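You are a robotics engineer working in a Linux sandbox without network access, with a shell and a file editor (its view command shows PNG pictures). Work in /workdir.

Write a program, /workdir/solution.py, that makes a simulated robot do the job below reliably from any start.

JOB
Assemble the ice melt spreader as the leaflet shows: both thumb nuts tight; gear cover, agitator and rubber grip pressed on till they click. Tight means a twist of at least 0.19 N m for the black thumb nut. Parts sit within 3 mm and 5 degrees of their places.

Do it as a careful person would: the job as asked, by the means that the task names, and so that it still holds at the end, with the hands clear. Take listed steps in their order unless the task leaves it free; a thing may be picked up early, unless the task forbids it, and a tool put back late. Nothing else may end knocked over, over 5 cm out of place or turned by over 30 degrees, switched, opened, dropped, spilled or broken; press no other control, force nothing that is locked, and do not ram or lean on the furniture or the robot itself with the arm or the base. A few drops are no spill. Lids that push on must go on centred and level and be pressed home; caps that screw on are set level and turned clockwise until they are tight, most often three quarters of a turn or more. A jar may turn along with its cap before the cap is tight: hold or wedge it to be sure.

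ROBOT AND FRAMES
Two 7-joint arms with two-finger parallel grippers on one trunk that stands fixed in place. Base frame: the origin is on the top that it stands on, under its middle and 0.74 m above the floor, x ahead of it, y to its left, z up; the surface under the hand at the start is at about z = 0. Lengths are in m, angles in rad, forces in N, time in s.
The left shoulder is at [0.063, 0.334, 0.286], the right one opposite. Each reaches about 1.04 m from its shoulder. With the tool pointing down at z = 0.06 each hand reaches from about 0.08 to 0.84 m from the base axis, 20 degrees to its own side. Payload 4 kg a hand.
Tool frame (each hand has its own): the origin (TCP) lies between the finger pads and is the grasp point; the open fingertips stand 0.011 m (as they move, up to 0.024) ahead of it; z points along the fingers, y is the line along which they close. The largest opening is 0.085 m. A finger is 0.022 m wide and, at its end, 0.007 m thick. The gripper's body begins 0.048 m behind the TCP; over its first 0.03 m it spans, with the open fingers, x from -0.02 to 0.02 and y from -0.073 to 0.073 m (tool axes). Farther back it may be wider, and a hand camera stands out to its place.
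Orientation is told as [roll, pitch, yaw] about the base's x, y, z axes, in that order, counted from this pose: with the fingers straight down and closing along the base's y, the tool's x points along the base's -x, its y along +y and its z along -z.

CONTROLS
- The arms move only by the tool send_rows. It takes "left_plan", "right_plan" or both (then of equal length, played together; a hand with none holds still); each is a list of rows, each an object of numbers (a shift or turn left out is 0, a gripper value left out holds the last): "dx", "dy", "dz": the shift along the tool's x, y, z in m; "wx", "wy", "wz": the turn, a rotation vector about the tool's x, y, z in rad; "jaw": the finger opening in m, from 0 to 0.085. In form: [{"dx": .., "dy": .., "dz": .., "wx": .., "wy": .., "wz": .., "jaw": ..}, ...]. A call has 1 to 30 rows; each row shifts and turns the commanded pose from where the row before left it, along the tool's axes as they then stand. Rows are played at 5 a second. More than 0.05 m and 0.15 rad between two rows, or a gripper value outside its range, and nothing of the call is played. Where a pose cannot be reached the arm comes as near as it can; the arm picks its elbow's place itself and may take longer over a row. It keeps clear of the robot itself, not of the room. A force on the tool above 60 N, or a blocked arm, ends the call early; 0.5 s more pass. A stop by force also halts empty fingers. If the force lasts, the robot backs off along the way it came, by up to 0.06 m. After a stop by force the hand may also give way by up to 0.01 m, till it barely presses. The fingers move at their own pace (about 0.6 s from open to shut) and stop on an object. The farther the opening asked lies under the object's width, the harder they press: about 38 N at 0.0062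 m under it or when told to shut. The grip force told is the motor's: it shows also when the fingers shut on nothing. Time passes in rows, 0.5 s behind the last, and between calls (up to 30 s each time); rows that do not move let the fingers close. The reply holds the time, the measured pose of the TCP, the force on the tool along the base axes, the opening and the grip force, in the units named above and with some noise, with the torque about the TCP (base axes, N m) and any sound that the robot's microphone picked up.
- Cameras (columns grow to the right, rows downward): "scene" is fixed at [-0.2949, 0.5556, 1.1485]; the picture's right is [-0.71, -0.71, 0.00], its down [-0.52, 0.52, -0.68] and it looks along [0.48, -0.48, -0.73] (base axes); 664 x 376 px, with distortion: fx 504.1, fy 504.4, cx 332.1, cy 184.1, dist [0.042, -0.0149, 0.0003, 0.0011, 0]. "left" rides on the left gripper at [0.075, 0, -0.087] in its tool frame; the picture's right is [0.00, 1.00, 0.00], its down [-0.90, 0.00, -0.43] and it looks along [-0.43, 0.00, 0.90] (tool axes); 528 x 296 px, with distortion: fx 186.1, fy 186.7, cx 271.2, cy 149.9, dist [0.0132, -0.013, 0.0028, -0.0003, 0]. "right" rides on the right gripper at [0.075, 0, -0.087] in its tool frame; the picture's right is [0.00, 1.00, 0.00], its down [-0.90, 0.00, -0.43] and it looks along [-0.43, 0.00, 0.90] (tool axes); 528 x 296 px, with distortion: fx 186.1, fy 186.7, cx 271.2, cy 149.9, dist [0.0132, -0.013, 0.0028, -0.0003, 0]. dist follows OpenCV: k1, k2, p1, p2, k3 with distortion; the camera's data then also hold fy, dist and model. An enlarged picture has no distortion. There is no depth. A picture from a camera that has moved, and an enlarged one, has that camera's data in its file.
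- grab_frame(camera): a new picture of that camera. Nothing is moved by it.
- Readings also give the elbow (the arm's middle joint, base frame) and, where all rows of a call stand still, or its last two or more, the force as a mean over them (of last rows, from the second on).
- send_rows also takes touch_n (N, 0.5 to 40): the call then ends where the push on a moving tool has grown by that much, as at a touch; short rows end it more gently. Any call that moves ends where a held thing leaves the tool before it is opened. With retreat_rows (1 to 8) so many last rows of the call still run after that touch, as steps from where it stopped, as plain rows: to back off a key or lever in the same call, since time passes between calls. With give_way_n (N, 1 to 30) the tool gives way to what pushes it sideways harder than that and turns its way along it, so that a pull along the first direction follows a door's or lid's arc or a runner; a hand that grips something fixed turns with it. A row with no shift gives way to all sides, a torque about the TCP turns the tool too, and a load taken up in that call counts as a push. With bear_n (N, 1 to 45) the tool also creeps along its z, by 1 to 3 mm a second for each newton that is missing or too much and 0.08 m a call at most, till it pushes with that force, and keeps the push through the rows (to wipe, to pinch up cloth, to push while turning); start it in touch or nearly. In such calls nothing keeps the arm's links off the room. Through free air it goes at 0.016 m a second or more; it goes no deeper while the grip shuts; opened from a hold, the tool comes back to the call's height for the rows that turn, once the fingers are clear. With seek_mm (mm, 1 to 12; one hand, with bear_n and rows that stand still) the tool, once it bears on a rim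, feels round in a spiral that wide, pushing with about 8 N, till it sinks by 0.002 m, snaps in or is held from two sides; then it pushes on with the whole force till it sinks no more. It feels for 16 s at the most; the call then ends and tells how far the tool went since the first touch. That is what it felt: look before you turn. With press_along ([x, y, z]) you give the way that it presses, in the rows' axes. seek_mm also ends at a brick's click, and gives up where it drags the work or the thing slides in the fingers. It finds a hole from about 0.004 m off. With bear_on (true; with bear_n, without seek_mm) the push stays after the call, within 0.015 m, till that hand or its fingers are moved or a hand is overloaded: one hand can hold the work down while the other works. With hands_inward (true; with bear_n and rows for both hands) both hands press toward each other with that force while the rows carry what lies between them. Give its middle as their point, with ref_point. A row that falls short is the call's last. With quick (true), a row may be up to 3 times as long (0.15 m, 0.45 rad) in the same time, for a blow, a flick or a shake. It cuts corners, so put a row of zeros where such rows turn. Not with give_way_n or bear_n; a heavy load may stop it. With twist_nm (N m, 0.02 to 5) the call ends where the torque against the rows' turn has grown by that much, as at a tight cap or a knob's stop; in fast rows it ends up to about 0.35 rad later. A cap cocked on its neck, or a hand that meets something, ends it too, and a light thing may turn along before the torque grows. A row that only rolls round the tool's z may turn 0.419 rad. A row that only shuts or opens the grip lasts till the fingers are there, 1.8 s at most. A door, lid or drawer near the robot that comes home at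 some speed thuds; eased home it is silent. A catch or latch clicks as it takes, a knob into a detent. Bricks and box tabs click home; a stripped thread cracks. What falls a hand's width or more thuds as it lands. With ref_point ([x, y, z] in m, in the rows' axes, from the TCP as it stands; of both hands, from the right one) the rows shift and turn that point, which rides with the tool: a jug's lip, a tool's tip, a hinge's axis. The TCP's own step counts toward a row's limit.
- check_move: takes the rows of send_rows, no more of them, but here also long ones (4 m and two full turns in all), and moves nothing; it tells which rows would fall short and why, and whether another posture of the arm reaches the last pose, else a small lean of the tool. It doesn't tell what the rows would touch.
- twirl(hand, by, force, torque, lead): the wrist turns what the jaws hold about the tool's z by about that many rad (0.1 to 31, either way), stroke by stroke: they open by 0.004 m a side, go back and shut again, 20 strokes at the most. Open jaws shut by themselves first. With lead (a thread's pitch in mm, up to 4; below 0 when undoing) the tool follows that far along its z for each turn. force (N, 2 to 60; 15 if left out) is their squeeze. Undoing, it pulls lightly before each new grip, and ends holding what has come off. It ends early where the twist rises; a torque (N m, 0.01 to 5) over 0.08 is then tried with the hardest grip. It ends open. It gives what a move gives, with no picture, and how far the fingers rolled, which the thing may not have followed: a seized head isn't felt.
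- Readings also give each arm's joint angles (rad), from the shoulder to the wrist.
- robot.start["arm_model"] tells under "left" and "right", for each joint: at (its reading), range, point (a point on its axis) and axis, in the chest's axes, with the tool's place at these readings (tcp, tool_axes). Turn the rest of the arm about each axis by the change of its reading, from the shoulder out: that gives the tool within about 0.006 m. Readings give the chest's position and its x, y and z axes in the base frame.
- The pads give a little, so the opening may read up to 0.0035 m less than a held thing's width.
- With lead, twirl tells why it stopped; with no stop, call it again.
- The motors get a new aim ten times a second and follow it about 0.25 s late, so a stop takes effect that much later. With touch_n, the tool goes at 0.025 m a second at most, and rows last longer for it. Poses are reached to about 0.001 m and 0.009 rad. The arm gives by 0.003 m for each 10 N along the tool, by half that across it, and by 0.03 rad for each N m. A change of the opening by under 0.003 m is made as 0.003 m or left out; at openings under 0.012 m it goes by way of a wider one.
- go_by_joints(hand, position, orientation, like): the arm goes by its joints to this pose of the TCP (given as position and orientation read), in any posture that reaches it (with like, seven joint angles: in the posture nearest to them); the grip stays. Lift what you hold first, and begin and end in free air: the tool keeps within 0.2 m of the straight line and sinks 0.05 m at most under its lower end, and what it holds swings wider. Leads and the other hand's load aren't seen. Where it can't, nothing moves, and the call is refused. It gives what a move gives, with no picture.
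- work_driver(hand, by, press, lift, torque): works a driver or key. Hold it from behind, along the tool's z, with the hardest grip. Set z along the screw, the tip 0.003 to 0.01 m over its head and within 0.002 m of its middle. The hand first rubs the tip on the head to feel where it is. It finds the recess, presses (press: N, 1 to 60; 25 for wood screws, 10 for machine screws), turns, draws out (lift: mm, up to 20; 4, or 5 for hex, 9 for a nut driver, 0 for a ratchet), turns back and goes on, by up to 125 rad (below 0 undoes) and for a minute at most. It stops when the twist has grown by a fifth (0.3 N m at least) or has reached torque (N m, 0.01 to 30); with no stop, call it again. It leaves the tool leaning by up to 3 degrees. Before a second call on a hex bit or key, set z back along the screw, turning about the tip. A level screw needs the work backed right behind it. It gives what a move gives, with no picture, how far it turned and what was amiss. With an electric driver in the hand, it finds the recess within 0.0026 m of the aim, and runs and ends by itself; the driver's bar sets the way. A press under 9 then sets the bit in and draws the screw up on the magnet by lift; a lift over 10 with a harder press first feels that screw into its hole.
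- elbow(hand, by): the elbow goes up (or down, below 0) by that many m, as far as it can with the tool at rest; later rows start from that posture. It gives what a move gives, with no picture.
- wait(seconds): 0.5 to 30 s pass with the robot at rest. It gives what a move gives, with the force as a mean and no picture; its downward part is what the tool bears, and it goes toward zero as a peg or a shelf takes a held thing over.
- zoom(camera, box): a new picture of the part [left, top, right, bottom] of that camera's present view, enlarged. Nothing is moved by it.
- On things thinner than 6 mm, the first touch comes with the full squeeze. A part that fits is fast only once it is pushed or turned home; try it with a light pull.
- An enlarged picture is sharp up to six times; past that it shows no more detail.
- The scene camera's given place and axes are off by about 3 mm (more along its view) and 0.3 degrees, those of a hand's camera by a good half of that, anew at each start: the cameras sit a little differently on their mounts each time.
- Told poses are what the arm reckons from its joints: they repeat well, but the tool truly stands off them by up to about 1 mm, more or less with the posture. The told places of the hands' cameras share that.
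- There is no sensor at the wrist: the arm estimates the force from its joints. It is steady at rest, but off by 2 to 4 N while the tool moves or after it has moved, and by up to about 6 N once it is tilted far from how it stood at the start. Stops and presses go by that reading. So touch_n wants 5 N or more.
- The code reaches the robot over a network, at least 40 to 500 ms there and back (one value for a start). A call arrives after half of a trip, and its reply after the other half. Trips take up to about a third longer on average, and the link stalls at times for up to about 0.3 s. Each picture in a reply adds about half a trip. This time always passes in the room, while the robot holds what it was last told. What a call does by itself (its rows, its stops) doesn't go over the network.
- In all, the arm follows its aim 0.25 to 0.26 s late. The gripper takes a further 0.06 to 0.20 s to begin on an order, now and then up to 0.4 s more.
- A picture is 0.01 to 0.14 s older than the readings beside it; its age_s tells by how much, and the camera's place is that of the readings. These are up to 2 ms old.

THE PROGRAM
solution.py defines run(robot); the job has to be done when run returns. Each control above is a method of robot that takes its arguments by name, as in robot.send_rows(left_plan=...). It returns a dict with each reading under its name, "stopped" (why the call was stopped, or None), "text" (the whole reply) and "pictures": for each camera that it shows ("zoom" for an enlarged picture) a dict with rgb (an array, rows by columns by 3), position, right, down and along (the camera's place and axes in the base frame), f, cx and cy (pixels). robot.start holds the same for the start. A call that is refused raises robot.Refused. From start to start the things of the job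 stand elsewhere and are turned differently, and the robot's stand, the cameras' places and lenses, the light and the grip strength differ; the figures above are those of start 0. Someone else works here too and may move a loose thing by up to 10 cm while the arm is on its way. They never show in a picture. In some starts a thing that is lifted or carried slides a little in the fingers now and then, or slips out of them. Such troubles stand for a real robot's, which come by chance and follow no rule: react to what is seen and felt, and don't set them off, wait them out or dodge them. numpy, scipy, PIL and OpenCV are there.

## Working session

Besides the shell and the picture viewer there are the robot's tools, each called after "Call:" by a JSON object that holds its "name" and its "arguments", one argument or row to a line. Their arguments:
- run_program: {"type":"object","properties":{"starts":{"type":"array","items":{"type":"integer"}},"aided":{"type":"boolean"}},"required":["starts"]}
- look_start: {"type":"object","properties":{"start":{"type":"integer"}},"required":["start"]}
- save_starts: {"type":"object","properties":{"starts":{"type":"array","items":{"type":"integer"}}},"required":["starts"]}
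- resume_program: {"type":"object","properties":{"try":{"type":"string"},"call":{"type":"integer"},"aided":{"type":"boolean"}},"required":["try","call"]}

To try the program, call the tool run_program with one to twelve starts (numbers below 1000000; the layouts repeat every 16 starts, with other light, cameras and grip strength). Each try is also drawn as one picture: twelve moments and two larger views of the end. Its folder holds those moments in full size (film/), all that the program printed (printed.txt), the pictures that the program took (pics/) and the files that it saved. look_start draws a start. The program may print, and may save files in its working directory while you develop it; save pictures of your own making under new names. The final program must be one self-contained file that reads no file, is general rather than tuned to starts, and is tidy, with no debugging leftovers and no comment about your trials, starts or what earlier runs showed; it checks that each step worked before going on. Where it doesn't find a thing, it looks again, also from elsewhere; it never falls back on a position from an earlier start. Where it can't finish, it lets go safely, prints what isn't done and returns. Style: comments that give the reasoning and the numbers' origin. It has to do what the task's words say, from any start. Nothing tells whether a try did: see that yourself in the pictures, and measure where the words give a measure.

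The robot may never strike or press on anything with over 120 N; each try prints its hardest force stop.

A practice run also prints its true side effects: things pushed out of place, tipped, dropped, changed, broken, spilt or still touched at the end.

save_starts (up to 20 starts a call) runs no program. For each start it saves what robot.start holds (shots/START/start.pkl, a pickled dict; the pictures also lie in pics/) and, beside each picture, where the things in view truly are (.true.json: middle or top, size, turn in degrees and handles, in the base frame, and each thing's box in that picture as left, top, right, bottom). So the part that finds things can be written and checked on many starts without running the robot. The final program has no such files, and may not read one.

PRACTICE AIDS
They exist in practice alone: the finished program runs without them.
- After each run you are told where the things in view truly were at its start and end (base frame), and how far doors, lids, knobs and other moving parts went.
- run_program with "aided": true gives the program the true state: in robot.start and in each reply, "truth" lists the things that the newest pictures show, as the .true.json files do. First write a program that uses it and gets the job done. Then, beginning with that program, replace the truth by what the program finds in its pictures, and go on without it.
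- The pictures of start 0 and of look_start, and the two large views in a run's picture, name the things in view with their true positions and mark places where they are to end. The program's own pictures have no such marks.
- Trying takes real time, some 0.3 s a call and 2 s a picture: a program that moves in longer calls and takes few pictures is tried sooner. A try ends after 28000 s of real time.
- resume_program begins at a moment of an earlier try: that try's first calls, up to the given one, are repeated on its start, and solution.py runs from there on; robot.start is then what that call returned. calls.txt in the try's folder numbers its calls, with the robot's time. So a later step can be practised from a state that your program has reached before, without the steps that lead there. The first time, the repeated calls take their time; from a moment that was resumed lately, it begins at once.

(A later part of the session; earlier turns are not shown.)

```bash
cd /workdir && wc -l src/* && cat src/i_steps.py
```

```text
    16 src/a_0head.py
   273 src/a_geom.py
   146 src/b_parts.py
   223 src/c_vision.py
   129 src/d_arm.py
   421 src/e_motion.py
   425 src/f_table.py
   382 src/g_search.py
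   181 src/h_plan.py
   565 src/i_steps.py
  2761 total


# ---------------------------------------------------------------- taking a part and putting it in

PITCH = 1.25 * MM   # the studs are M8
TIGHT = 0.23        # N m: the 0.19 asked for, and the noise in the mean of three readings


class Bench(Planner):
    """The assembling of the spreader."""

    def __init__(self, robot):
        super().__init__(robot)
        self.busy = self.hands[0]       # the hand that has worked last

    # -- measuring the assembly

    def fit_body(self, views, radius=5 * MM, without=None):
        """Finds the assembly anew in close views. The table's height is free, as each posture errs."""
        shape, others = self.assembly(without), [(without.shape, without.pose)] if without else []
        freedom = np.array([3 * MM, 3 * MM, 0.5 * MM, 0.002, 0.002, 0.03])
        level = upright(*self.body.pose[:2, 3], heading(self.body.pose))
        # Close pictures may show little more than the part in the hand, and then they prove nothing.
        if support(views, shape, level, others)[1] < 50:
            return
        # It shows three quarters of its edges as a rule. With fewer, it may have been pushed farther.
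        share, T = 0, level
        for radius, spins in ((radius, np.array([0, -1, 1]) * radius / 0.1), (30 * MM, np.arange(-8, 9) * 3 * DEG)):
            if share < 0.68:
                found = locate(views, shape, level, freedom, lambda T: T @ shift(z=0.06), radius, spins, others)
                share, T = found if found[0] > share + 0.05 else (share, T)
        note('body', share, T, level, views, shape, others)  # DEV
        latest, count = support(views[-2:], shape, T, others)
        if share < SURE or (count > 50 and latest < SURE):
            self.body.lost = True
            raise Trouble('the spreader body is not where it was')
        self.set_body(T)

    def look_at_body(self, hand, point):
        """A picture of the whole assembly, and a closer one of the place around point."""
        outline = apply(self.body.pose, self.assembly().outline())
        return [hand.look(outline, 5 * MM), hand.look(point, 30 * MM)]

    def fit_spindle(self, views):
        """The spindle stands loose in its bushing, so its lean is measured for itself."""
        spindle = self.parts[0]
        others = [(self.assembly(spindle), self.body.pose)]
        pivot = self.body.pose @ shift(z=30 * MM)
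        fits = []
        for x, y in grid(0.05, 0.025)[:, :2] if len(self.mounted()) < 3 else [(0, 0)]:
            guess = nudge(self.body.pose @ spindle.seat, (0, 0, 0, x, y, 0), pivot)
            T = refine(views, spindle.shape, guess, (0.2 * MM, 0.2 * MM, 0.3 * MM, 0.02, 0.02, 0), pivot, others)
            fits.append((support(views, spindle.shape, T, others)[0], T))
        share, T = max(fits, key=lambda fit: fit[0])
        note('spindle', share, T, self.body.pose @ spindle.seat, views, spindle.shape, others, (0, 0, 0.117))  # DEV
        if share > SURE:
            spindle.pose, spindle.fitted = T, inv(self.body.pose) @ T

    # -- taking

    def fit_part(self, part, views, radius):
        spins = np.array([0, -1, 1]) * radius / 0.08 if part.period or lean(part.pose) > 0.1 else (0.0,)
        others = self.around(part, part.centre())
        T = locate(views, part.shape, part.pose, part.freedom(), part.fit_frame, radius, spins, others)[1]
        note(part.name, support(views, part.shape, T, others)[0], T, part.pose, views, part.shape, others)  # DEV
        if support(views[-1:], part.shape, T, others)[0] < SURE:
            part.lost = True
            raise Trouble(f'the {part.name} is not where it was')
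        part.pose = T
        # Closer by, the fingers hide the ends by which a part differs from its look-alike.
        if radius > 10 * MM and part.fitted is None:
            part.pose = self.right_way_round(part, part.shape, views, T, others)
            if part.pose is not T:
                raise Trouble(f'the {part.name} lies the other way round')

    def grip(self, hand, part, grasp):
        """Goes down on a part, looking at it from three heights, and shuts the fingers on it."""
        hand.travel(raised(part.pose @ grasp.pose, part.hover()), [part.pose @ grasp.pose])
        views = []
        for height, radius in ((part.hover(), 14 * MM), (0.035, 4 * MM), (0.0, 2 * MM)):
            if not views:
                hand.calibrate()
                hand.jaws(part.opening(grasp))
            elif height > 0:
                hand.reach(raised(part.pose @ grasp.pose, height))
            else:
                hand.reach(part.pose @ grasp.pose, step=4 * MM, within=0.8 * MM)
            views = views[-1:] + [hand.look(apply(part.pose, part.outline), radius + 4 * MM)]
            self.fit_part(part, views, radius)
        hand.jaws(max(grasp.width - 9 * MM, 0))
        say(f'width {hand.width / MM:.1f} of {grasp.width / MM:.1f}')  # DEV
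        if not hand.jaw + 1.2 * MM < hand.width < grasp.width + 3 * MM:
            part.lost = True
            raise Trouble(f'the {part.name} is not between the fingers')

    def take(self, hand, part, grasp):
        """Grips a part and finds how it sits in the fingers."""
        self.grip(hand, part, grasp)
        # The fingers bring what they grip to their middle, and it still stands as high as before.
        hold = inv(hand.tool) @ part.pose
        part.pose = hand.tool @ shift(y=-(hold @ grasp.pose)[1, 3]) @ hold
        hand.held, hand.hold, hand.grasp, part.fitted = part, inv(hand.tool) @ part.pose, grasp, None
        views = [hand.look(apply(part.pose, part.outline), 5 * MM).bare()]
        freedom, others = (1 * MM, 1 * MM, 0.1 * MM, 0.01, 0.01, 0.05), self.around(part, part.centre())
        T = refine(views, hand.held_shape(), part.pose, freedom, part.fit_frame(part.pose), others)
        note('gripped', support(views, hand.held_shape(), T, self.around(part, part.centre()))[0], T, part.pose, views, hand.held_shape(), self.around(part, part.centre()), axes=hand.tool)  # DEV
        hand.hold = hand.first_hold = inv(hand.tool) @ T

    def lift(self, hand):
        hand.move(raised(hand.aim, 0.02), step=5 * MM)
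        hand.move(raised(hand.aim, HOVER - 0.02))

    def fit_hold(self, hand, views=()):
        """Measures how the part sits in the fingers. One camera cannot tell a shift along its line of
        sight, so the fit keeps to the hold known so far unless the part has plainly slid or swung down."""
        part = hand.held
        hand.settle()
        known, shape = hand.tool @ hand.first_hold, hand.held_shape()
        views = [view.bare() for view in (hand.look(apply(known, part.outline), 10 * MM), *views)]
        others = [(self.assembly(), self.body.pose)]
        pads = hand.tool @ shift(z=fingertip(hand.width) - 5 * MM)
        frame = shift(*pads[:3, 3])
        freedom = (0.3 * MM, 0.3 * MM, 1.5 * MM, 0.02, 0.02, 0.04)
        down = unit(pads[2, 1] * pads[:3, 1] - UP)
        swings = [nudge(known, (0, 0, 0, 0, angle, 0), pads) for angle in np.arange(-7, 8) * 3 * DEG]
        slid = sweep(views[:1], shape, swings, np.arange(-8, 22)[:, None] * MM * down, 1.5 * MM, others)
        fits = [refine(views, shape, T, freedom, frame, others) for _, T in [(0, known)] + slid]
        shares = [support(views, shape, T, others)[0] for T in fits]
        best = int(np.argmax(np.array(shares) + 0.1 * (np.arange(len(fits)) == 0)))
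        note('hold' + ' SLID' * (best > 0), shares[best], fits[best], known, views, shape, others, axes=hand.tool)  # DEV
        if shares[best] < SURE:
            raise Askew(f'the {part.name} is askew in the fingers')
        part.pose, hand.hold = fits[best], inv(hand.tool) @ fits[best]
        if best > 0:
            hand.first_hold = hand.hold

    # -- putting in

    def target(self, part, seat):
        """The point on the assembly that the part meets first."""
        return apply(self.body.pose, seat[:3, 3] + part.guides[0] * UP + 24 * MM * UP * (part.name == 'gear cover'))

    def viewpoint(self, hand, part, seat):
        """A pose near the one over the seat from which the camera sees past the part in the hand."""
        over = raised(self.body.pose @ seat @ inv(hand.hold), self.over_seat(part, seat))
        spot = self.target(part, seat)
        ring = spot + grid(12 * MM, 4 * MM)
        toward = unit((spot - hand.camera(over, hand.width).eye) * (1, 1, 0))
        across = np.cross(UP, toward)
        options = []
        for ahead, side, up in itertools.product((0, 0.02, 0.04, 0.06, 0.08), (0, -0.03, 0.03), (0.005, 0.03, 0.06)):
            T = shift(*(ahead * toward + side * across + up * UP)) @ over
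            seen = hand.camera(T, hand.width, hand.load()).clear(ring).mean()
            options.append((0.3 * (1 - seen) + ahead + 1.5 * abs(side) + up, T))
        for _, T in sorted(options, key=lambda option: option[0]):
            q = hand.arm.solve(T, 0.15)
            if q is not None and hand.clearance(q, hand.width, load=(part, hand.hold)) > 4 * MM:
                return T
        raise Trouble(f'there is no room to look at the place of the {part.name}')

    def bring(self, hand, part, seat):
        """Carries the part to a little above its first guide, measuring both on the way."""
        hand.travel(self.viewpoint(hand, part, seat), [self.body.pose @ seat @ inv(hand.hold)])
        self.fit_hold(hand)
        if not part.usable(hand.hold):
            raise Askew(f'the {part.name} has slid in the fingers')
        views = self.look_at_body(hand, self.target(part, seat))
        self.fit_body(views, 12 * MM)
        if part.on_spindle:
            self.fit_spindle(views)
        hand.reach(raised(self.body.pose @ seat @ inv(hand.hold), self.over_seat(part, seat)))
        if self.over_seat(part, seat) > part.guides[0] + 0.03:
            hand.reach(raised(self.body.pose @ seat @ inv(hand.hold), part.guides[0] + 0.02))
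        views += self.look_at_body(hand, self.target(part, seat))
        self.fit_body(views, 2 * MM)
        if part.on_spindle:
            self.fit_spindle(views)

    def sight(self, hand):
        """Measures the assembly and the part in the same pictures, so that the camera's errors drop out."""
        part = hand.held
        hand.settle()
        views = [hand.look(apply(self.body.pose, self.assembly().outline()), 5 * MM),
                 hand.look(apply(part.pose, part.outline), 20 * MM)]
        self.fit_body(views, 2 * MM)
        self.fit_hold(hand, views)

    def height(self, hand, seat):
        """How far the part in the hand is above its seat."""
        return hand.held.pose[2, 3] - (self.body.pose @ seat)[2, 3]

    def lower(self, hand, depth, force=6, step=1.5 * MM):
        """Goes down by depth or till the part touches. Tells whether it touched."""
        return bool(hand.move(raised(hand.aim, -depth), step=step, touch_n=force)['stopped'])

    def goal(self, part, seat, guide):
        """The part's pose where it meets this guide; the first may be the top of the leaning spindle."""
        T = raised(self.body.pose @ seat, guide)
        if part.on_spindle and guide == part.guides[0]:
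            T[:2, 3] = apply(self.parts[0].pose, (0, 0, 117 * MM))[:2]
        return T

    def show(self, hand, part, seat, guide, label):  # DEV
        G = self.goal(part, seat, guide); B = self.body.pose[:3, :3]  # DEV
        say(f'{label} h {self.height(hand, seat) / MM:.1f} off {f1(((part.pose - G)[:3, 3] @ B)[:2])} rot {f1(rotvec(part.pose @ inv(G)) @ B, 1 / DEG)}')  # DEV

    def pass_guide(self, hand, part, seat, guide):
        """Brings the part past a guide. Where it lands on it, it is lifted and tried a little aside."""
        for attempt, aside in enumerate(part.asides(guide)):
            goal = shift(*self.body.pose[:3, :3] @ aside) @ self.goal(part, seat, guide)
            hand.reach(raised(goal, 2.5 * MM) @ inv(hand.hold), step=3 * MM, point=hand.hold[:3, 3], within=0.4 * MM)
            self.lower(hand, 2.5 * MM + part.dip, force=6 + 2 * (attempt > 1), step=0.8 * MM)
            self.show(hand, part, seat, guide, f'  {guide / MM:.0f} ' + ('touch' if hand.reply['stopped'] else 'free'))  # DEV
            through = guide - part.dip + 2 * MM
            # A nut does not slip over its stud: its thread starts at the very top.
            if isinstance(part, Nut):
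                return
            # The crank is held so far from its collars that it swivels in the fingers before a touch is felt.
            if isinstance(part, Crank) or (attempt % 3 == 0 and self.height(hand, seat) >= through):
                self.sight(hand)
                self.show(hand, part, seat, guide, '  seen')  # DEV
            if self.height(hand, seat) < through:
                return
        part.lead = 0.0     # it may be the wrong way round after all
        raise Trouble(f'the {part.name} does not go on')

    def hook_on(self, hand, cover, seat):
        """The cover's skirt has 0.3 mm of play on the gearbox, less than the arm can aim. So it is tipped
        by 3 degrees, its low corner is hooked over the gearbox's and drawn against it, which lines the two
        up, and then it is swung level."""
        for side in (-1, 1) * 3:
            out = unit(np.array([-1.0, side, 0]))       # the crank's gear keeps the spindle from leaning to +x
            tip = turn(*np.cross(UP, out) * 3 * DEG)
            # Heights and offsets in mm: over the corner, 0.8 mm past its top, drawn in, and level.
            way = (11, 1.7, tip), (5.2, 1.7, tip), (5.2, -1, tip), (1.5, -1, np.eye(4))
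            start, *moves = (raised(self.body.pose @ seat, height * MM) @ shift(*out * aside * MM) @ T @ inv(hand.hold)
                             for height, aside, T in way)
            hand.reach(start, step=3 * MM, point=hand.hold[:3, 3], within=0.5 * MM, force=18)
            for T in moves:
                hand.move(T, step=0.6 * MM, still=1, touch_n=16)
            self.show(hand, cover, seat, 6 * MM, '  hooked')  # DEV
            if cover.clicked or self.height(hand, seat) < 4.4 * MM:
                return
            hand.move(raised(hand.aim, 7 * MM), step=2 * MM)
            self.sight(hand)
        raise Trouble(f'the {cover.name} does not go on')

    def put_in(self, hand, part, seat):
        """Threads the part over its guides."""
        self.bring(hand, part, seat)
        for guide in part.guides:
            if self.height(hand, seat) > guide + 0.03:
                self.lower(hand, self.height(hand, seat) - guide - 8 * MM, step=3 * MM)
                self.sight(hand)
                self.show(hand, part, seat, guide, '  seen')  # DEV
            if isinstance(part, Cover) and guide == part.guides[1]:
                self.hook_on(hand, part, seat)
            else:
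                self.pass_guide(hand, part, seat, guide)
< truncated lines 272-287 >
....held, part.fitted = None, inv(self.body.pose) @ part.pose
        if isinstance(part, Nut):
            self.screw_down(hand, part)
        else:
            hand.jaws(hand.width + 7 * MM)
        hand.move(raised(hand.aim, 0.01), step=5 * MM)
        hand.move(raised(hand.aim, 0.05))
        return felt

    def measure(self, hand, part, seat, sure=SURE):
        """Finds a part that has been let go at or somewhat above its seat. Gives its offset from that."""
        views = self.look_at_body(hand, part.centre())
        self.fit_body(views, without=part)
        others, goal = [(self.assembly(part), self.body.pose)], self.body.pose @ seat
        spins = [spun(goal, angle, goal[:3, 3]) for angle in np.arange(-3, 4) * 4 * DEG * part.stands]
        heights = np.arange(0, part.guides[0] + 3 * MM, MM)[:, None] * UP
        guesses = sweep(views, part.shape, spins, heights, 1.5 * MM, others, 2)
        fits = [refine(views, part.shape, T, (0.7 * MM, 0.7 * MM, 2 * MM, 0.03, 0.03, 0.1), part.fit_frame(T), others)
                for T in [goal, *part.misses(goal), *(guess for _, guess in guesses)]]
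        share, T = max(((support(views, part.shape, T, others)[0] + 0.03 * (T is fits[0]), T) for T in fits), key=FIRST)
        note('check', share, T, goal, views, part.shape, others, axes=self.body.pose)  # DEV
        if share < sure:
            part.fall()
            raise Trouble(f'the {part.name} is not at its place')
        part.pose, part.fitted, part.lost, part.fallen = T, inv(self.body.pose) @ T, False, False
        return (T - goal)[:3, 3], rotvec(T @ inv(goal))

    # -- the thumb nuts

    def screw_down(self, hand, nut):
        """Runs the nut down its stud, some six turns, and tightens it."""
        first = heading(hand.aim @ DOWN) + nut.swing
        for _ in range(8):
            # One short stroke at a time keeps the elbow and the camera within the room that was planned for.
            for _ in range(6):
                stroke = hand.room_to_roll(wrap(heading(hand.aim @ DOWN) - first) + 2 * nut.swing)
                # With this light squeeze the fingers slip on a seated nut before they could turn the body along.
                reply = hand.call('twirl', hand=hand.name, by=stroke, force=12, torque=0.08, lead=PITCH / MM)
                stopped, hand.aim = reply['stopped'], hand.tool
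                hand.jaws(nut.width + 14 * MM)
                hand.move(hand.aim @ turn(z=wrap(heading(hand.aim @ DOWN) - first)))
                if stopped:
                    break
            height = self.measure(hand, nut, nut.seat)[0][2]
            say(f"twirled {str(stopped)[:40]} h {height / MM:.1f} q {f1(hand.q, 1, 2)}")  # DEV
            if height > nut.guides[0] + 2 * MM:
                raise Trouble(f'the {nut.name} has not caught its thread')
            nut.fitted = raised(nut.seat, max(height, 0))       # its thread keeps it straight
            x, y, z = apply(self.body.pose, nut.fitted[:3, 3])
            hand.room_to_roll(2 * nut.swing)
            hand.reach(upright(x, y, first, z) @ pinch(0, nut.width, nut.tips + 1), within=0.6 * MM)
            if height < (4 * MM if stopped else 0.5 * MM) and self.tighten(hand, nut):
                return
        raise Trouble(f'the {nut.name} does not get tight')

    def tighten(self, hand, nut):
        """Turns the nut on with the hardest grip, and tells whether the twist has reached TIGHT.

        Only its weight holds the body. It stands up to brisk strokes of 0.4 N m while its far end rests on
        the table, so the hand bears down by 3 mm and leans by 2 degrees toward that end. The twist is read at
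        rest after each stroke, as it is too noisy while the arm moves; by then it has eased, so it errs low."""

        def stroke():
            hand.move(hand.aim @ turn(z=0.099))
            return hand.twist

        idle, twists = np.mean([stroke() for _ in range(6)]), []
        hand.jaws(0)
        if hand.width < nut.width - 5 * MM:
            raise Trouble(f'the {nut.name} is not between the fingers')
        across = np.cross(UP, unit((self.body.pose[:3, 3] - nut.centre()) * (1, 1, 0)))
        bearing_down = nudge(np.eye(4), (0, 0, -3 * MM, *across * 2 * DEG), shift(*nut.centre()))
        hand.move(bearing_down @ hand.aim, step=1.5 * MM)
        # Weak fingers slip and bite again on each of the nut's 12 lobes, every five strokes. After eight
        # the body is looked at again, since it may have turned along after all.
        while len(twists) < 8 and np.sum(twists[-3:]) < 3 * TIGHT:
            twists.append(stroke() - idle)
        stroke()        # one more, for good measure
        say(f'grip {hand.reply[hand.name + "_finger_force"]:.0f} idle {idle:.2f} twists', f1(twists, 1, 2), f'Fz {hand.force[2]:.0f}')  # DEV
        hand.move(inv(bearing_down) @ hand.aim, step=1.5 * MM)
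        hand.jaws(nut.width + 14 * MM)
        hand.move(hand.aim @ turn(z=-0.099 * len(twists)))
        return np.sum(twists[-3:]) >= 3 * TIGHT

    # -- the whole job

    def set_down(self, hand, T):
        """Puts the part in the hand down on the table at the pose T."""
        part, planned = hand.held, T @ inv(hand.hold)
        hand.travel(raised(planned, HOVER), [planned])
        with contextlib.suppress(Askew):
            self.fit_hold(hand)
        # The hand makes up for a swing of the part only if it has room; else the part tips as it touches down.
        goal = T @ inv(hand.hold)
        if hand.line_clearance([hand.aim, raised(goal, 15 * MM), goal], hand.width + 16 * MM) < 0:
            goal = raised(planned, max(-apply(planned @ hand.hold, part.corners)[:, 2].min(), 0))
        hand.reach(raised(goal, 15 * MM))
        self.lower(hand, 30 * MM)
        tipped = part.tipped(part.pose)
        part.pose, hand.held = part.lying(part.pose), None
        hand.jaws(hand.width + 16 * MM)
        hand.move(raised(hand.aim, HOVER))
        # On its side it may roll or tip, and a part that has been righted may yet be upside down.
        if part.fallen or tipped > 8 * DEG:
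            part.fall()
            self.rise(hand)

    def drag(self, part):
        """Draws a part out of a corner that leaves no room for the fingers, with their shut tips set on its top."""
        hand, T, way = self.dragging(part)
        say(f'== {part.name}: dragged by {hand.name}, tilt {lean(T @ DOWN) / DEG:.0f} way {f1(way)}')  # DEV
        self.busy, before = hand, part.centre()
        hand.travel(raised(T, HOVER), [T])
        hand.calibrate()
        self.fit_part(part, [hand.look(apply(part.pose, part.outline), 18 * MM)], 14 * MM)
        T = shift(*part.centre() - before) @ T
        part.pose = shift(*way) @ part.pose
        part.fall()
        hand.jaws(0)
        hand.reach(raised(T, 8 * MM))
        if self.lower(hand, 16 * MM):
            hand.move(shift(*way) @ hand.aim, step=3 * MM, bear_n=6, press_along=(-hand.tool[2, :3]).tolist())
        hand.move(raised(hand.aim, 0.02), step=5 * MM)
        self.rise(hand)

    def carry(self, part, hand, grasp, T):
        say(f'== {part.name}: carried by {hand.name}, tilts {lean(part.pose @ grasp.pose @ DOWN) / DEG:.0f} {lean(T @ grasp.pose @ DOWN) / DEG:.0f} w {grasp.width / MM:.0f} cost {grasp.cost:.1f} to {f1(T[:2, 3], n=0)} lean {lean(part.pose) / DEG:.0f} -> {lean(T) / DEG:.0f}')  # DEV
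        self.busy = hand
        self.take(hand, part, grasp._replace(fits=False))
        self.lift(hand)
        self.set_down(hand, T)

    def put_aside(self, hand):
        """Frees a hand of its part, on whatever free spot it reaches."""
        part, takes = hand.held, [(0, hand, hand.grasp._replace(pose=inv(hand.hold)))]
        self.passages.clear()
        # If the part has slid up or swung, the fingertips reach the table first, and it is let go just above.
        for rest, height in itertools.product(part.stages(part.pose), (0, 6 * MM, 12 * MM)):
            for options in filter(None, self.put_downs(part, takes, raised(rest, height))):
                return self.set_down(hand, options[0][-1])
        raise Trouble(f'there is no room to put the {part.name} down')

    def push_body(self, hand, grasp, T):
        self.grip(hand, self.body, grasp)
        hand.move(T @ inv(self.body.pose) @ hand.aim, step=4 * MM, touch_n=20)
        self.set_body(hand.tool @ inv(grasp.pose))
        hand.jaws(self.body.opening(grasp))
        self.lift(hand)
        self.fit_body(self.look_at_body(hand, self.body.centre()), 12 * MM)

    def fetch(self, part):
        """Takes a part up with the hand and the grasp that put it in best."""
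        for _ in range(4):
            if part.fallen:
                righting = self.righting(part)
                if righting:
                    self.carry(part, *righting)
                else:
                    self.drag(part)
                self.find([part])
        self.passages.clear()
        cost, hand, grasp = (0, None, None) if part.fallen else self.plan(part, part.pose)
        # Setting a part down and taking it anew is worth it where the hand would lean far.
        awkward = cost > AWKWARD and not part.is_on()
        detour = awkward and (self.detour(part, EASY) or self.detour(part, min(cost - 1, 9)))
        if detour:
            self.carry(part, *detour)
            self.passages.clear()
            cost, hand, grasp = self.plan(part, part.pose)
        if hand is None:
            if part.fitted is None and not self.takes(part, part.pose, part.grasps()):
                self.drag(part)
            raise Trouble(f'no hand can bring the {part.name} to its place')
        say(f'== {part.name}: {hand.name}, tilt {np.degrees(lean(part.pose @ grasp.pose @ DOWN)):.0f} cost {cost:.1f}')  # DEV
        self.busy = hand
        self.take(hand, part, grasp)

    def install(self, part):
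        """One attempt at a part, from wherever it is: on the table, in a hand, or not quite in its place."""
        self.find([self.body])
        # A part that slips right over its seat falls onto it.
        if part.lost and part.fallen and norm((inv(self.body.pose) @ part.pose - part.seat)[:2, 3]) < 10 * MM:
            with contextlib.suppress(Trouble):
                part.pose = self.body.pose @ self.nearest_seat(part)
                self.measure(self.busy, part, self.nearest_seat(part), part.plain)
        self.find([part, self.body])
        push = None if self.body.placed else self.better_stand()
        if push:
            self.busy = push[0]
            self.push_body(*push)
        self.body.placed = True
        was_on = part.is_on()
        if not self.busy.held:
            self.fetch(part)
        hand = self.busy
        cost, seat = self.best_seat(hand, part, hand.grasp)
        if was_on:
            seat = self.nearest_seat(part)
            angle = rotvec(self.body.pose @ seat @ inv(part.pose))[2] if part.period else 0
            hand.move(spun(hand.aim, angle, part.pose[:3, 3]), touch_n=8)
        elif cost == np.inf:
            raise Askew(f'the {part.name} cannot be put in as it is held')
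        else:
            self.lift(hand)
            self.put_in(hand, part, seat)
        felt = self.put_home(hand, part, seat)
        offset, turned = self.measure(hand, part, seat)
        say(f'checked {f1(offset)} rot {f1(turned, 1 / DEG)}')  # DEV
        if part.clicks and not part.clicked:
            raise Trouble(f'the {part.name} has not clicked')
        # Touch tells the height to 2 mm and a look from above to 3 mm, whereas a part that has caught
        # on something stands at least 6 mm too high.
        if not (part.clicked or min(felt, offset[2]) < 3 * MM and offset[2] < 6 * MM and norm(offset[:2]) < 2.5 * MM):
            raise Trouble(f'the {part.name} is not home')
        # Five degrees are allowed. From 2.8 on it is worth one try to do better, if the hand has room.
        self.passages.clear()
        angle = abs(turned[2]) if part.period else 0
        if angle > 4 * DEG or angle > 2.8 * DEG and not was_on and self.plan(part, part.pose)[1]:
            raise Trouble(f'the {part.name} is turned')
        part.fitted = seat
        if part is self.parts[0]:
            part.set_shape(spindle_shape(faces=()))
        hand.jaws(WIDE)

    def rise(self, hand):
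        """Takes a hand straight up out of its work, letting go of all but a part that it carries."""
        hand.settle()
        hand.aim = hand.tool
        if hand.held and hand.held.clicked:
            hand.held.fitted, hand.held = inv(self.body.pose) @ hand.held.pose, None
        if not hand.held:
            hand.jaws(hand.width + 8 * MM)
        if hand.way_back is not None:
            back, hand.way_back = hand.way_back, None
            hand.move(back, step=0.01, touch_n=15)
        for _ in range(8):
            free = hand.clearance(hand.q, hand.width, load=hand.cargo()) > 0.04 and hand.tool[2, 3] > 0.2
            # The arm stays under the shelf.
            up = raised(hand.aim, 0.04)
            if free or hand.arm.solve(up, 0.05) is None or hand.free_share(inv(hand.aim) @ up, 10 * MM) < 1:
                break
            hand.move(raised(hand.aim, 0.04), step=0.01)
        if not hand.held:
            hand.jaws(WIDE)

    def fit(self, part):
        """Gets a part into its place; after each mishap it goes on from what is then seen."""
        trouble = None
        for attempt in range(12):
            try:
                if trouble:
                    self.rise(self.busy)
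                    self.mishaps[self.busy, part] = min(2 * self.mishaps[self.busy, part] + 0.4, 5)
                    if self.busy.held and (isinstance(trouble, Askew) or attempt % 2 == 0 or not self.busy.grasp.fits):
                        self.put_aside(self.busy)
                return self.install(part)
            except MISHAPS as found:
                trouble = found
                print(f'Mishap: {trouble}.')
                log('MISHAP', trouble, traceback.format_exc())  # DEV
        raise trouble

    def withdraw(self):
        """Leaves the hands empty and clear of the work."""
        hand = self.busy
        with contextlib.suppress(*MISHAPS):
            self.rise(hand)
            if hand.held:
                self.put_aside(hand)
        with contextlib.suppress(Trouble):
            if hand.held:
                self.lower(hand, hand.tool[2, 3], step=5 * MM)
                hand.held = None
            self.rise(hand)


def run(robot):
    bench = Bench(robot)
    STATE['bench'] = bench; load_truth(robot)  # DEV
    left = list(bench.parts)
    try:
        bench.find_leaflet()
        bench.search(bench.missing(), apply(bench.leaflet.pose, (-0.35, 0, 0)))
        while left:
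            bench.fit(left[0])
            left.pop(0)
    except MISHAPS as trouble:
        print(f'Given up, as {trouble}. Not fitted: {", ".join(part.name for part in left)}.')
    else:
        print('The spreader is assembled.')
    bench.withdraw()
```

```bash
cd /workdir && sed -n 268,296p src/i_steps.py && grep -n "class Grip" -A48 src/f_table.py && grep -n "def move" -A45 src/e_motion.py && grep -n "def jaws" -A22 src/e_motion.py && cat dev/tail12.py | head -60; cat dev/build.sh
```

```text
            self.show(hand, part, seat, 0, 'seat')  # DEV
        for force in (20, 33, 40) if part.clicks else ():
            if not part.clicked:
                self.lower(hand, self.height(hand, seat) + 0.014, force)
                hand.move(hand.tool, still=1)
                self.show(hand, part, seat, 0, f"pressed {force} {part.clicked}")  # DEV
        felt = self.height(hand, seat)
        hand.held, part.fitted = None, inv(self.body.pose) @ part.pose
        if isinstance(part, Nut):
            self.screw_down(hand, part)
        else:
            hand.jaws(hand.width + 7 * MM)
        hand.move(raised(hand.aim, 0.01), step=5 * MM)
        hand.move(raised(hand.aim, 0.05))
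        return felt

    def measure(self, hand, part, seat, sure=SURE):
        """Finds a part that has been let go at or somewhat above its seat. Gives its offset from that."""
        views = self.look_at_body(hand, part.centre())
        self.fit_body(views, without=part)
        others, goal = [(self.assembly(part), self.body.pose)], self.body.pose @ seat
        spins = [spun(goal, angle, goal[:3, 3]) for angle in np.arange(-3, 4) * 4 * DEG * part.stands]
        heights = np.arange(0, part.guides[0] + 3 * MM, MM)[:, None] * UP
        guesses = sweep(views, part.shape, spins, heights, 1.5 * MM, others, 2)
        fits = [refine(views, part.shape, T, (0.7 * MM, 0.7 * MM, 2 * MM, 0.03, 0.03, 0.1), part.fit_frame(T), others)
                for T in [goal, *part.misses(goal), *(guess for _, guess in guesses)]]
        share, T = max(((support(views, part.shape, T, others)[0] + 0.03 * (T is fits[0]), T) for T in fits), key=FIRST)
        note('check', share, T, goal, views, part.shape, others, axes=self.body.pose)  # DEV
        if share < sure:
375:class Grip(Part):
376-    """It lies on its side (its x axis down) and has to stand, so the tool leans halfway at both ends."""
377-
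378-    play = (0.7 * MM, 0.01)
379-    stands = False
380-
381-    def rests(self):
382-        return [self.lying(turn(y=90 * DEG))]
383-
384-    def lying(self, T):
385-        return upright(*T[:2, 3], bearing(T), 14.5 * MM) @ turn(y=90 * DEG)
386-
387-    def twin(self, T):
388-        return nudge(T, (0, 0, 0, np.pi, 0, 0), T @ shift(*self.middle))
389-
390-    def asides(self, guide):
391-        """Its mouth is so far from the fingers that its place is known to 2 mm only."""
392-        return DITHER * 1.7
393-
394-    def squeezed(self, direction, width):
395-        """The hollow rubber goes oval over its whole length."""
396-        return Group([(self.shape, pose(np.eye(3) - (1 - width / (29.4 * MM)) * np.outer(direction, direction)))])
397-
398-    def grasps(self):
399-        # Only a hold near the closed end keeps the hand above the body while the grip is pressed home.
400-        return [Grasp(turn(z=spin * DEG) @ crosswise(tilt, side, self.width, 5.5 if spin else 11.5, along), self.width,
401-                      abs(tilt - 45) / 20 + (60 - along) / 30 + abs(spin) / 15 + 0.5 * (side < 0),
402-                      tilt > 20 and along > 40)
403-                for tilt in (45, 35, 55, 25, 10, -10, -30) for along in (60, 45, 28) for side in (1, -1)
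404-                for spin in (0, -15, 15)]
405-
406-
407-def part_list():
408-    """The parts in the leaflet's order."""
409-
410-    def at(z, xy=(0, 0)):
411-        return shift(xy[0] * MM, xy[1] * MM, z * MM)
412-
413-    return [
414-        Spindle('gear spindle', spindle_shape(), 'plain', 30, at(25.2), 8, 92, [9.8]),
415-        Crank('gear crank', crank_shape(), 'red', 360, at(50, (15.25, 0)) @ turn(y=90 * DEG), 14.5, 0, [11.5]),
416-        Cover('gear cover', cover_shape(), 'plain', 360, at(50), 22, 27.8, [68.5, 6], clicks=True, on_spindle=True),
417-        Part('spinner disc', spinner_shape(), 'orange', 90, at(86), 20, 12.5, [56.5], on_spindle=True),
418-        Part('hopper deck', deck_shape(), 'plain', 180, at(110), 57, 6.5, [32, 12], on_spindle=True),
419-        *[Nut('black thumb nut', nut_shape(), 'plain', 0, at(114, stud), 25, 3, [8]) for stud in STUDS],
420-        FlowDisc('flow disc', flow_disc_shape(), 'yellow', 180, at(114), 16.6, 8, [28], on_spindle=True),
421-        Agitator('agitator', agitator_shape(), 'red', 180, at(133), 16.8, 9, [9], clicks=True, on_spindle=True),
422-        Grip('rubber grip', grip_shape(), 'plain', 0, at(28, GRIP_POST), 28, 0, [83], clicks=True),
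423-        Hopper('hopper', hopper_shape(), 'blue', 0, at(114), 3, 65, [13]),
235:    def move(self, goal, step=0.03, jaw=None, still=0, **options):
236-        """Goes straight to goal, in rows of at most step, and stands still for some rows more."""
237-        start = self.aim
238-        # The robot does not feel the room with its links till they lean on it. The balls are some 10 mm too fat.
239-        if self.free_share(inv(start) @ goal, -5 * MM) < 1:
240-            raise Trouble(f'the {self.name} arm has no room to move')
241-        # A row may turn by 0.15 rad at most, and a call may have 30 rows.
242-        length, angle = norm(goal[:3, 3] - start[:3, 3]), norm(rotvec(inv(start) @ goal))
243-        count = max(1, int(np.ceil(max(length / step, angle / 0.1))))
244-        poses = [between(start, goal, i / count) for i in range(count + 1)]
245-        rows = [dict(zip(('dx', 'dy', 'dz', 'wx', 'wy', 'wz'), np.r_[D[:3, 3], rotvec(D)].tolist()))
246-                for D in (inv(A) @ B for A, B in zip(poses, poses[1:]))] + [{'dz': 0.0}] * still
247-        if jaw is not None:
248-            rows[0]['jaw'] = self.jaw = float(jaw)
249-        for first in range(0, len(rows), 30):
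250-            reply = self.call('send_rows', **{self.name + '_plan': rows[first:first + 30]}, **options)
251-            if reply['stopped']:
252-                break
253-        # Rows count from the commanded pose; a stop or a press sets that to where the tool is.
254-        self.aim = self.tool if reply['stopped'] or 'bear_n' in options else goal
255-        self.settled = still >= 3 and not reply['stopped']
256-        return reply
257-
258-    def reach(self, goal, step=5 * MM, point=(0, 0, 0), within=1.5 * MM, force=8):
259-        """Goes straight to goal through free air, and corrects until this point of the tool is there."""
260-        for attempt in range(4):
261-            if self.move(goal, step, still=3, touch_n=force)['stopped']:
262-                raise Trouble(f'the {self.name} hand met something: {self.reply["stopped"]}')
263-            miss = apply(self.tool, point) - apply(goal, point)
264-            twist = rotvec(self.tool @ inv(goal))
265-            if norm(miss) > 12 * MM or norm(twist) > 0.1:
266-                self.aim = self.tool
267-                raise Trouble(f'the {self.name} arm fell short')
268-            if norm(miss[:2]) < within and abs(miss[2]) < 1.5 * MM and norm(twist) < 0.012:
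269-                break
270-            # The arm lands on a grid of about 1 mm and 0.01 rad, so a full correction overshoots.
271-            if attempt < 3:
272-                self.aim = pose(turn(*twist * (norm(twist) > 0.009))[:3, :3] @ goal[:3, :3], goal[:3, 3] + 0.7 * miss)
273-
274-    def jaws(self, opening):
275-        self.jaw = float(np.clip(opening, 0, WIDE))
276-        return self.call('send_rows', **{self.name + '_plan': [{'jaw': self.jaw}, {'dz': 0.0}, {'dz': 0.0}]})
277-
278-    def room_to_roll(self, angle):
279-        """How much of this roll of the tool the arm has room for. While the wrist is far from its middle,
280-        the robot lets the elbow sink aside with each roll, so that is raised again where room runs short."""
274:    def jaws(self, opening):
275-        self.jaw = float(np.clip(opening, 0, WIDE))
276-        return self.call('send_rows', **{self.name + '_plan': [{'jaw': self.jaw}, {'dz': 0.0}, {'dz': 0.0}]})
277-
278-    def room_to_roll(self, angle):
279-        """How much of this roll of the tool the arm has room for. While the wrist is far from its middle,
280-        the robot lets the elbow sink aside with each roll, so that is raised again where room runs short."""
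281-        if self.free_share(turn(z=angle), 10 * MM) < 1:
282-            self.call('elbow', hand=self.name, by=0.1)
283-        return angle * max(self.free_share(turn(z=angle), 10 * MM), 0.2)
284-
285-    def follow(self, path):
286-        """Goes by the joints through these postures."""
287-        for end in path:
288-            # Short legs leave the robot no choice of its own about the way between.
289-            count = 1 + int(np.abs((end - self.q) * (1, 1, 1, 0.8, 0.6, 0.6, 0.25)).max() / 0.9)
290-            for q in np.linspace(self.q, end, count + 1)[1:]:
291-                self.leg(q)
292-
293-    def leg(self, q, splits=2):
294-        """Goes to the posture q. Where the robot finds no way there, it often finds one for each half."""
295-        goal = self.arm.forward(q)[0]
296-        angles = Rotation.from_matrix((goal @ DOWN)[:3, :3]).as_euler('xyz')

def trial(b, hand, nut, depth, count, tips, tilt=0.0, push=0.0, angle=0.099):
    first = heading(hand.aim @ DOWN)
    axis = (b.body.pose @ nut.seat)[:3, 3]
    G = upright(*axis[:2], first, axis[2]) @ pinch(0, nut.width, tips)
    hand.reach(G, within=0.6 * MM)
    inward = unit((b.body.pose[:3, 3] - axis) * (1, 1, 0)); side = np.cross(UP, inward)
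    def stroke():
        hand.move(hand.aim @ turn(z=angle))
        return hand.twist
    idle = [stroke() for _ in range(4)]
    z0, f0 = hand.tool[2, 3], hand.force[2]
    hand.jaws(0)
    c = axis + 10 * MM * UP
    D = shift(*inward * push * MM) @ shift(z=-depth * MM) @ shift(*c) @ turn(*side * tilt * DEG) @ shift(*-c)
    hand.move(D @ hand.aim, step=1.5 * MM)
    z1, f1_ = hand.tool[2, 3], hand.force[2]
    tw, fs, ts, ms = [], [], [], []
    for _ in range(count):
        tw.append(stroke() - np.mean(idle)); fs.append(hand.force[2]); ts.append(-hand.tool[:3, 2] @ inward); ms.append(np.array(hand.reply[hand.name + '_torque']) @ side)
    z2 = hand.tool[2, 3]
    hand.move(inv(D) @ hand.aim, step=1.5 * MM)
    hand.jaws(nut.width + 14 * MM)
    hand.move(hand.aim @ turn(z=-angle * (count + 4)))
    before = b.body.pose
    b.fit_body(b.look_at_body(hand, nut.centre()), 12 * MM)
    print(f'd{depth} t{tilt} z', f1([z2 - z0]), 'F %.0f' % (np.mean(fs) - f0), 'tw', f1(tw, 100, 0), 'turned %.1f' % (wrap(heading(b.body.pose) - heading(before)) / DEG))


def run(robot):
    b = restore(robot, '084_start365', 358)
    nut = b.parts[5]; hand = b.hands[0]
    for i in range(3):
        for depth, tilt in ((6, 3), (3, 3), (6, 1.5), (3, 1.5), (6, 0)):
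            trial(b, hand, nut, depth, 6, 7, tilt)
#!/bin/bash
# build.sh tail.py : the sources plus a development tail
cd /workdir; cat src/[a-y]_*.py dev/hooks.py $1 > solution.py; python3 -m py_compile solution.py && echo built
```

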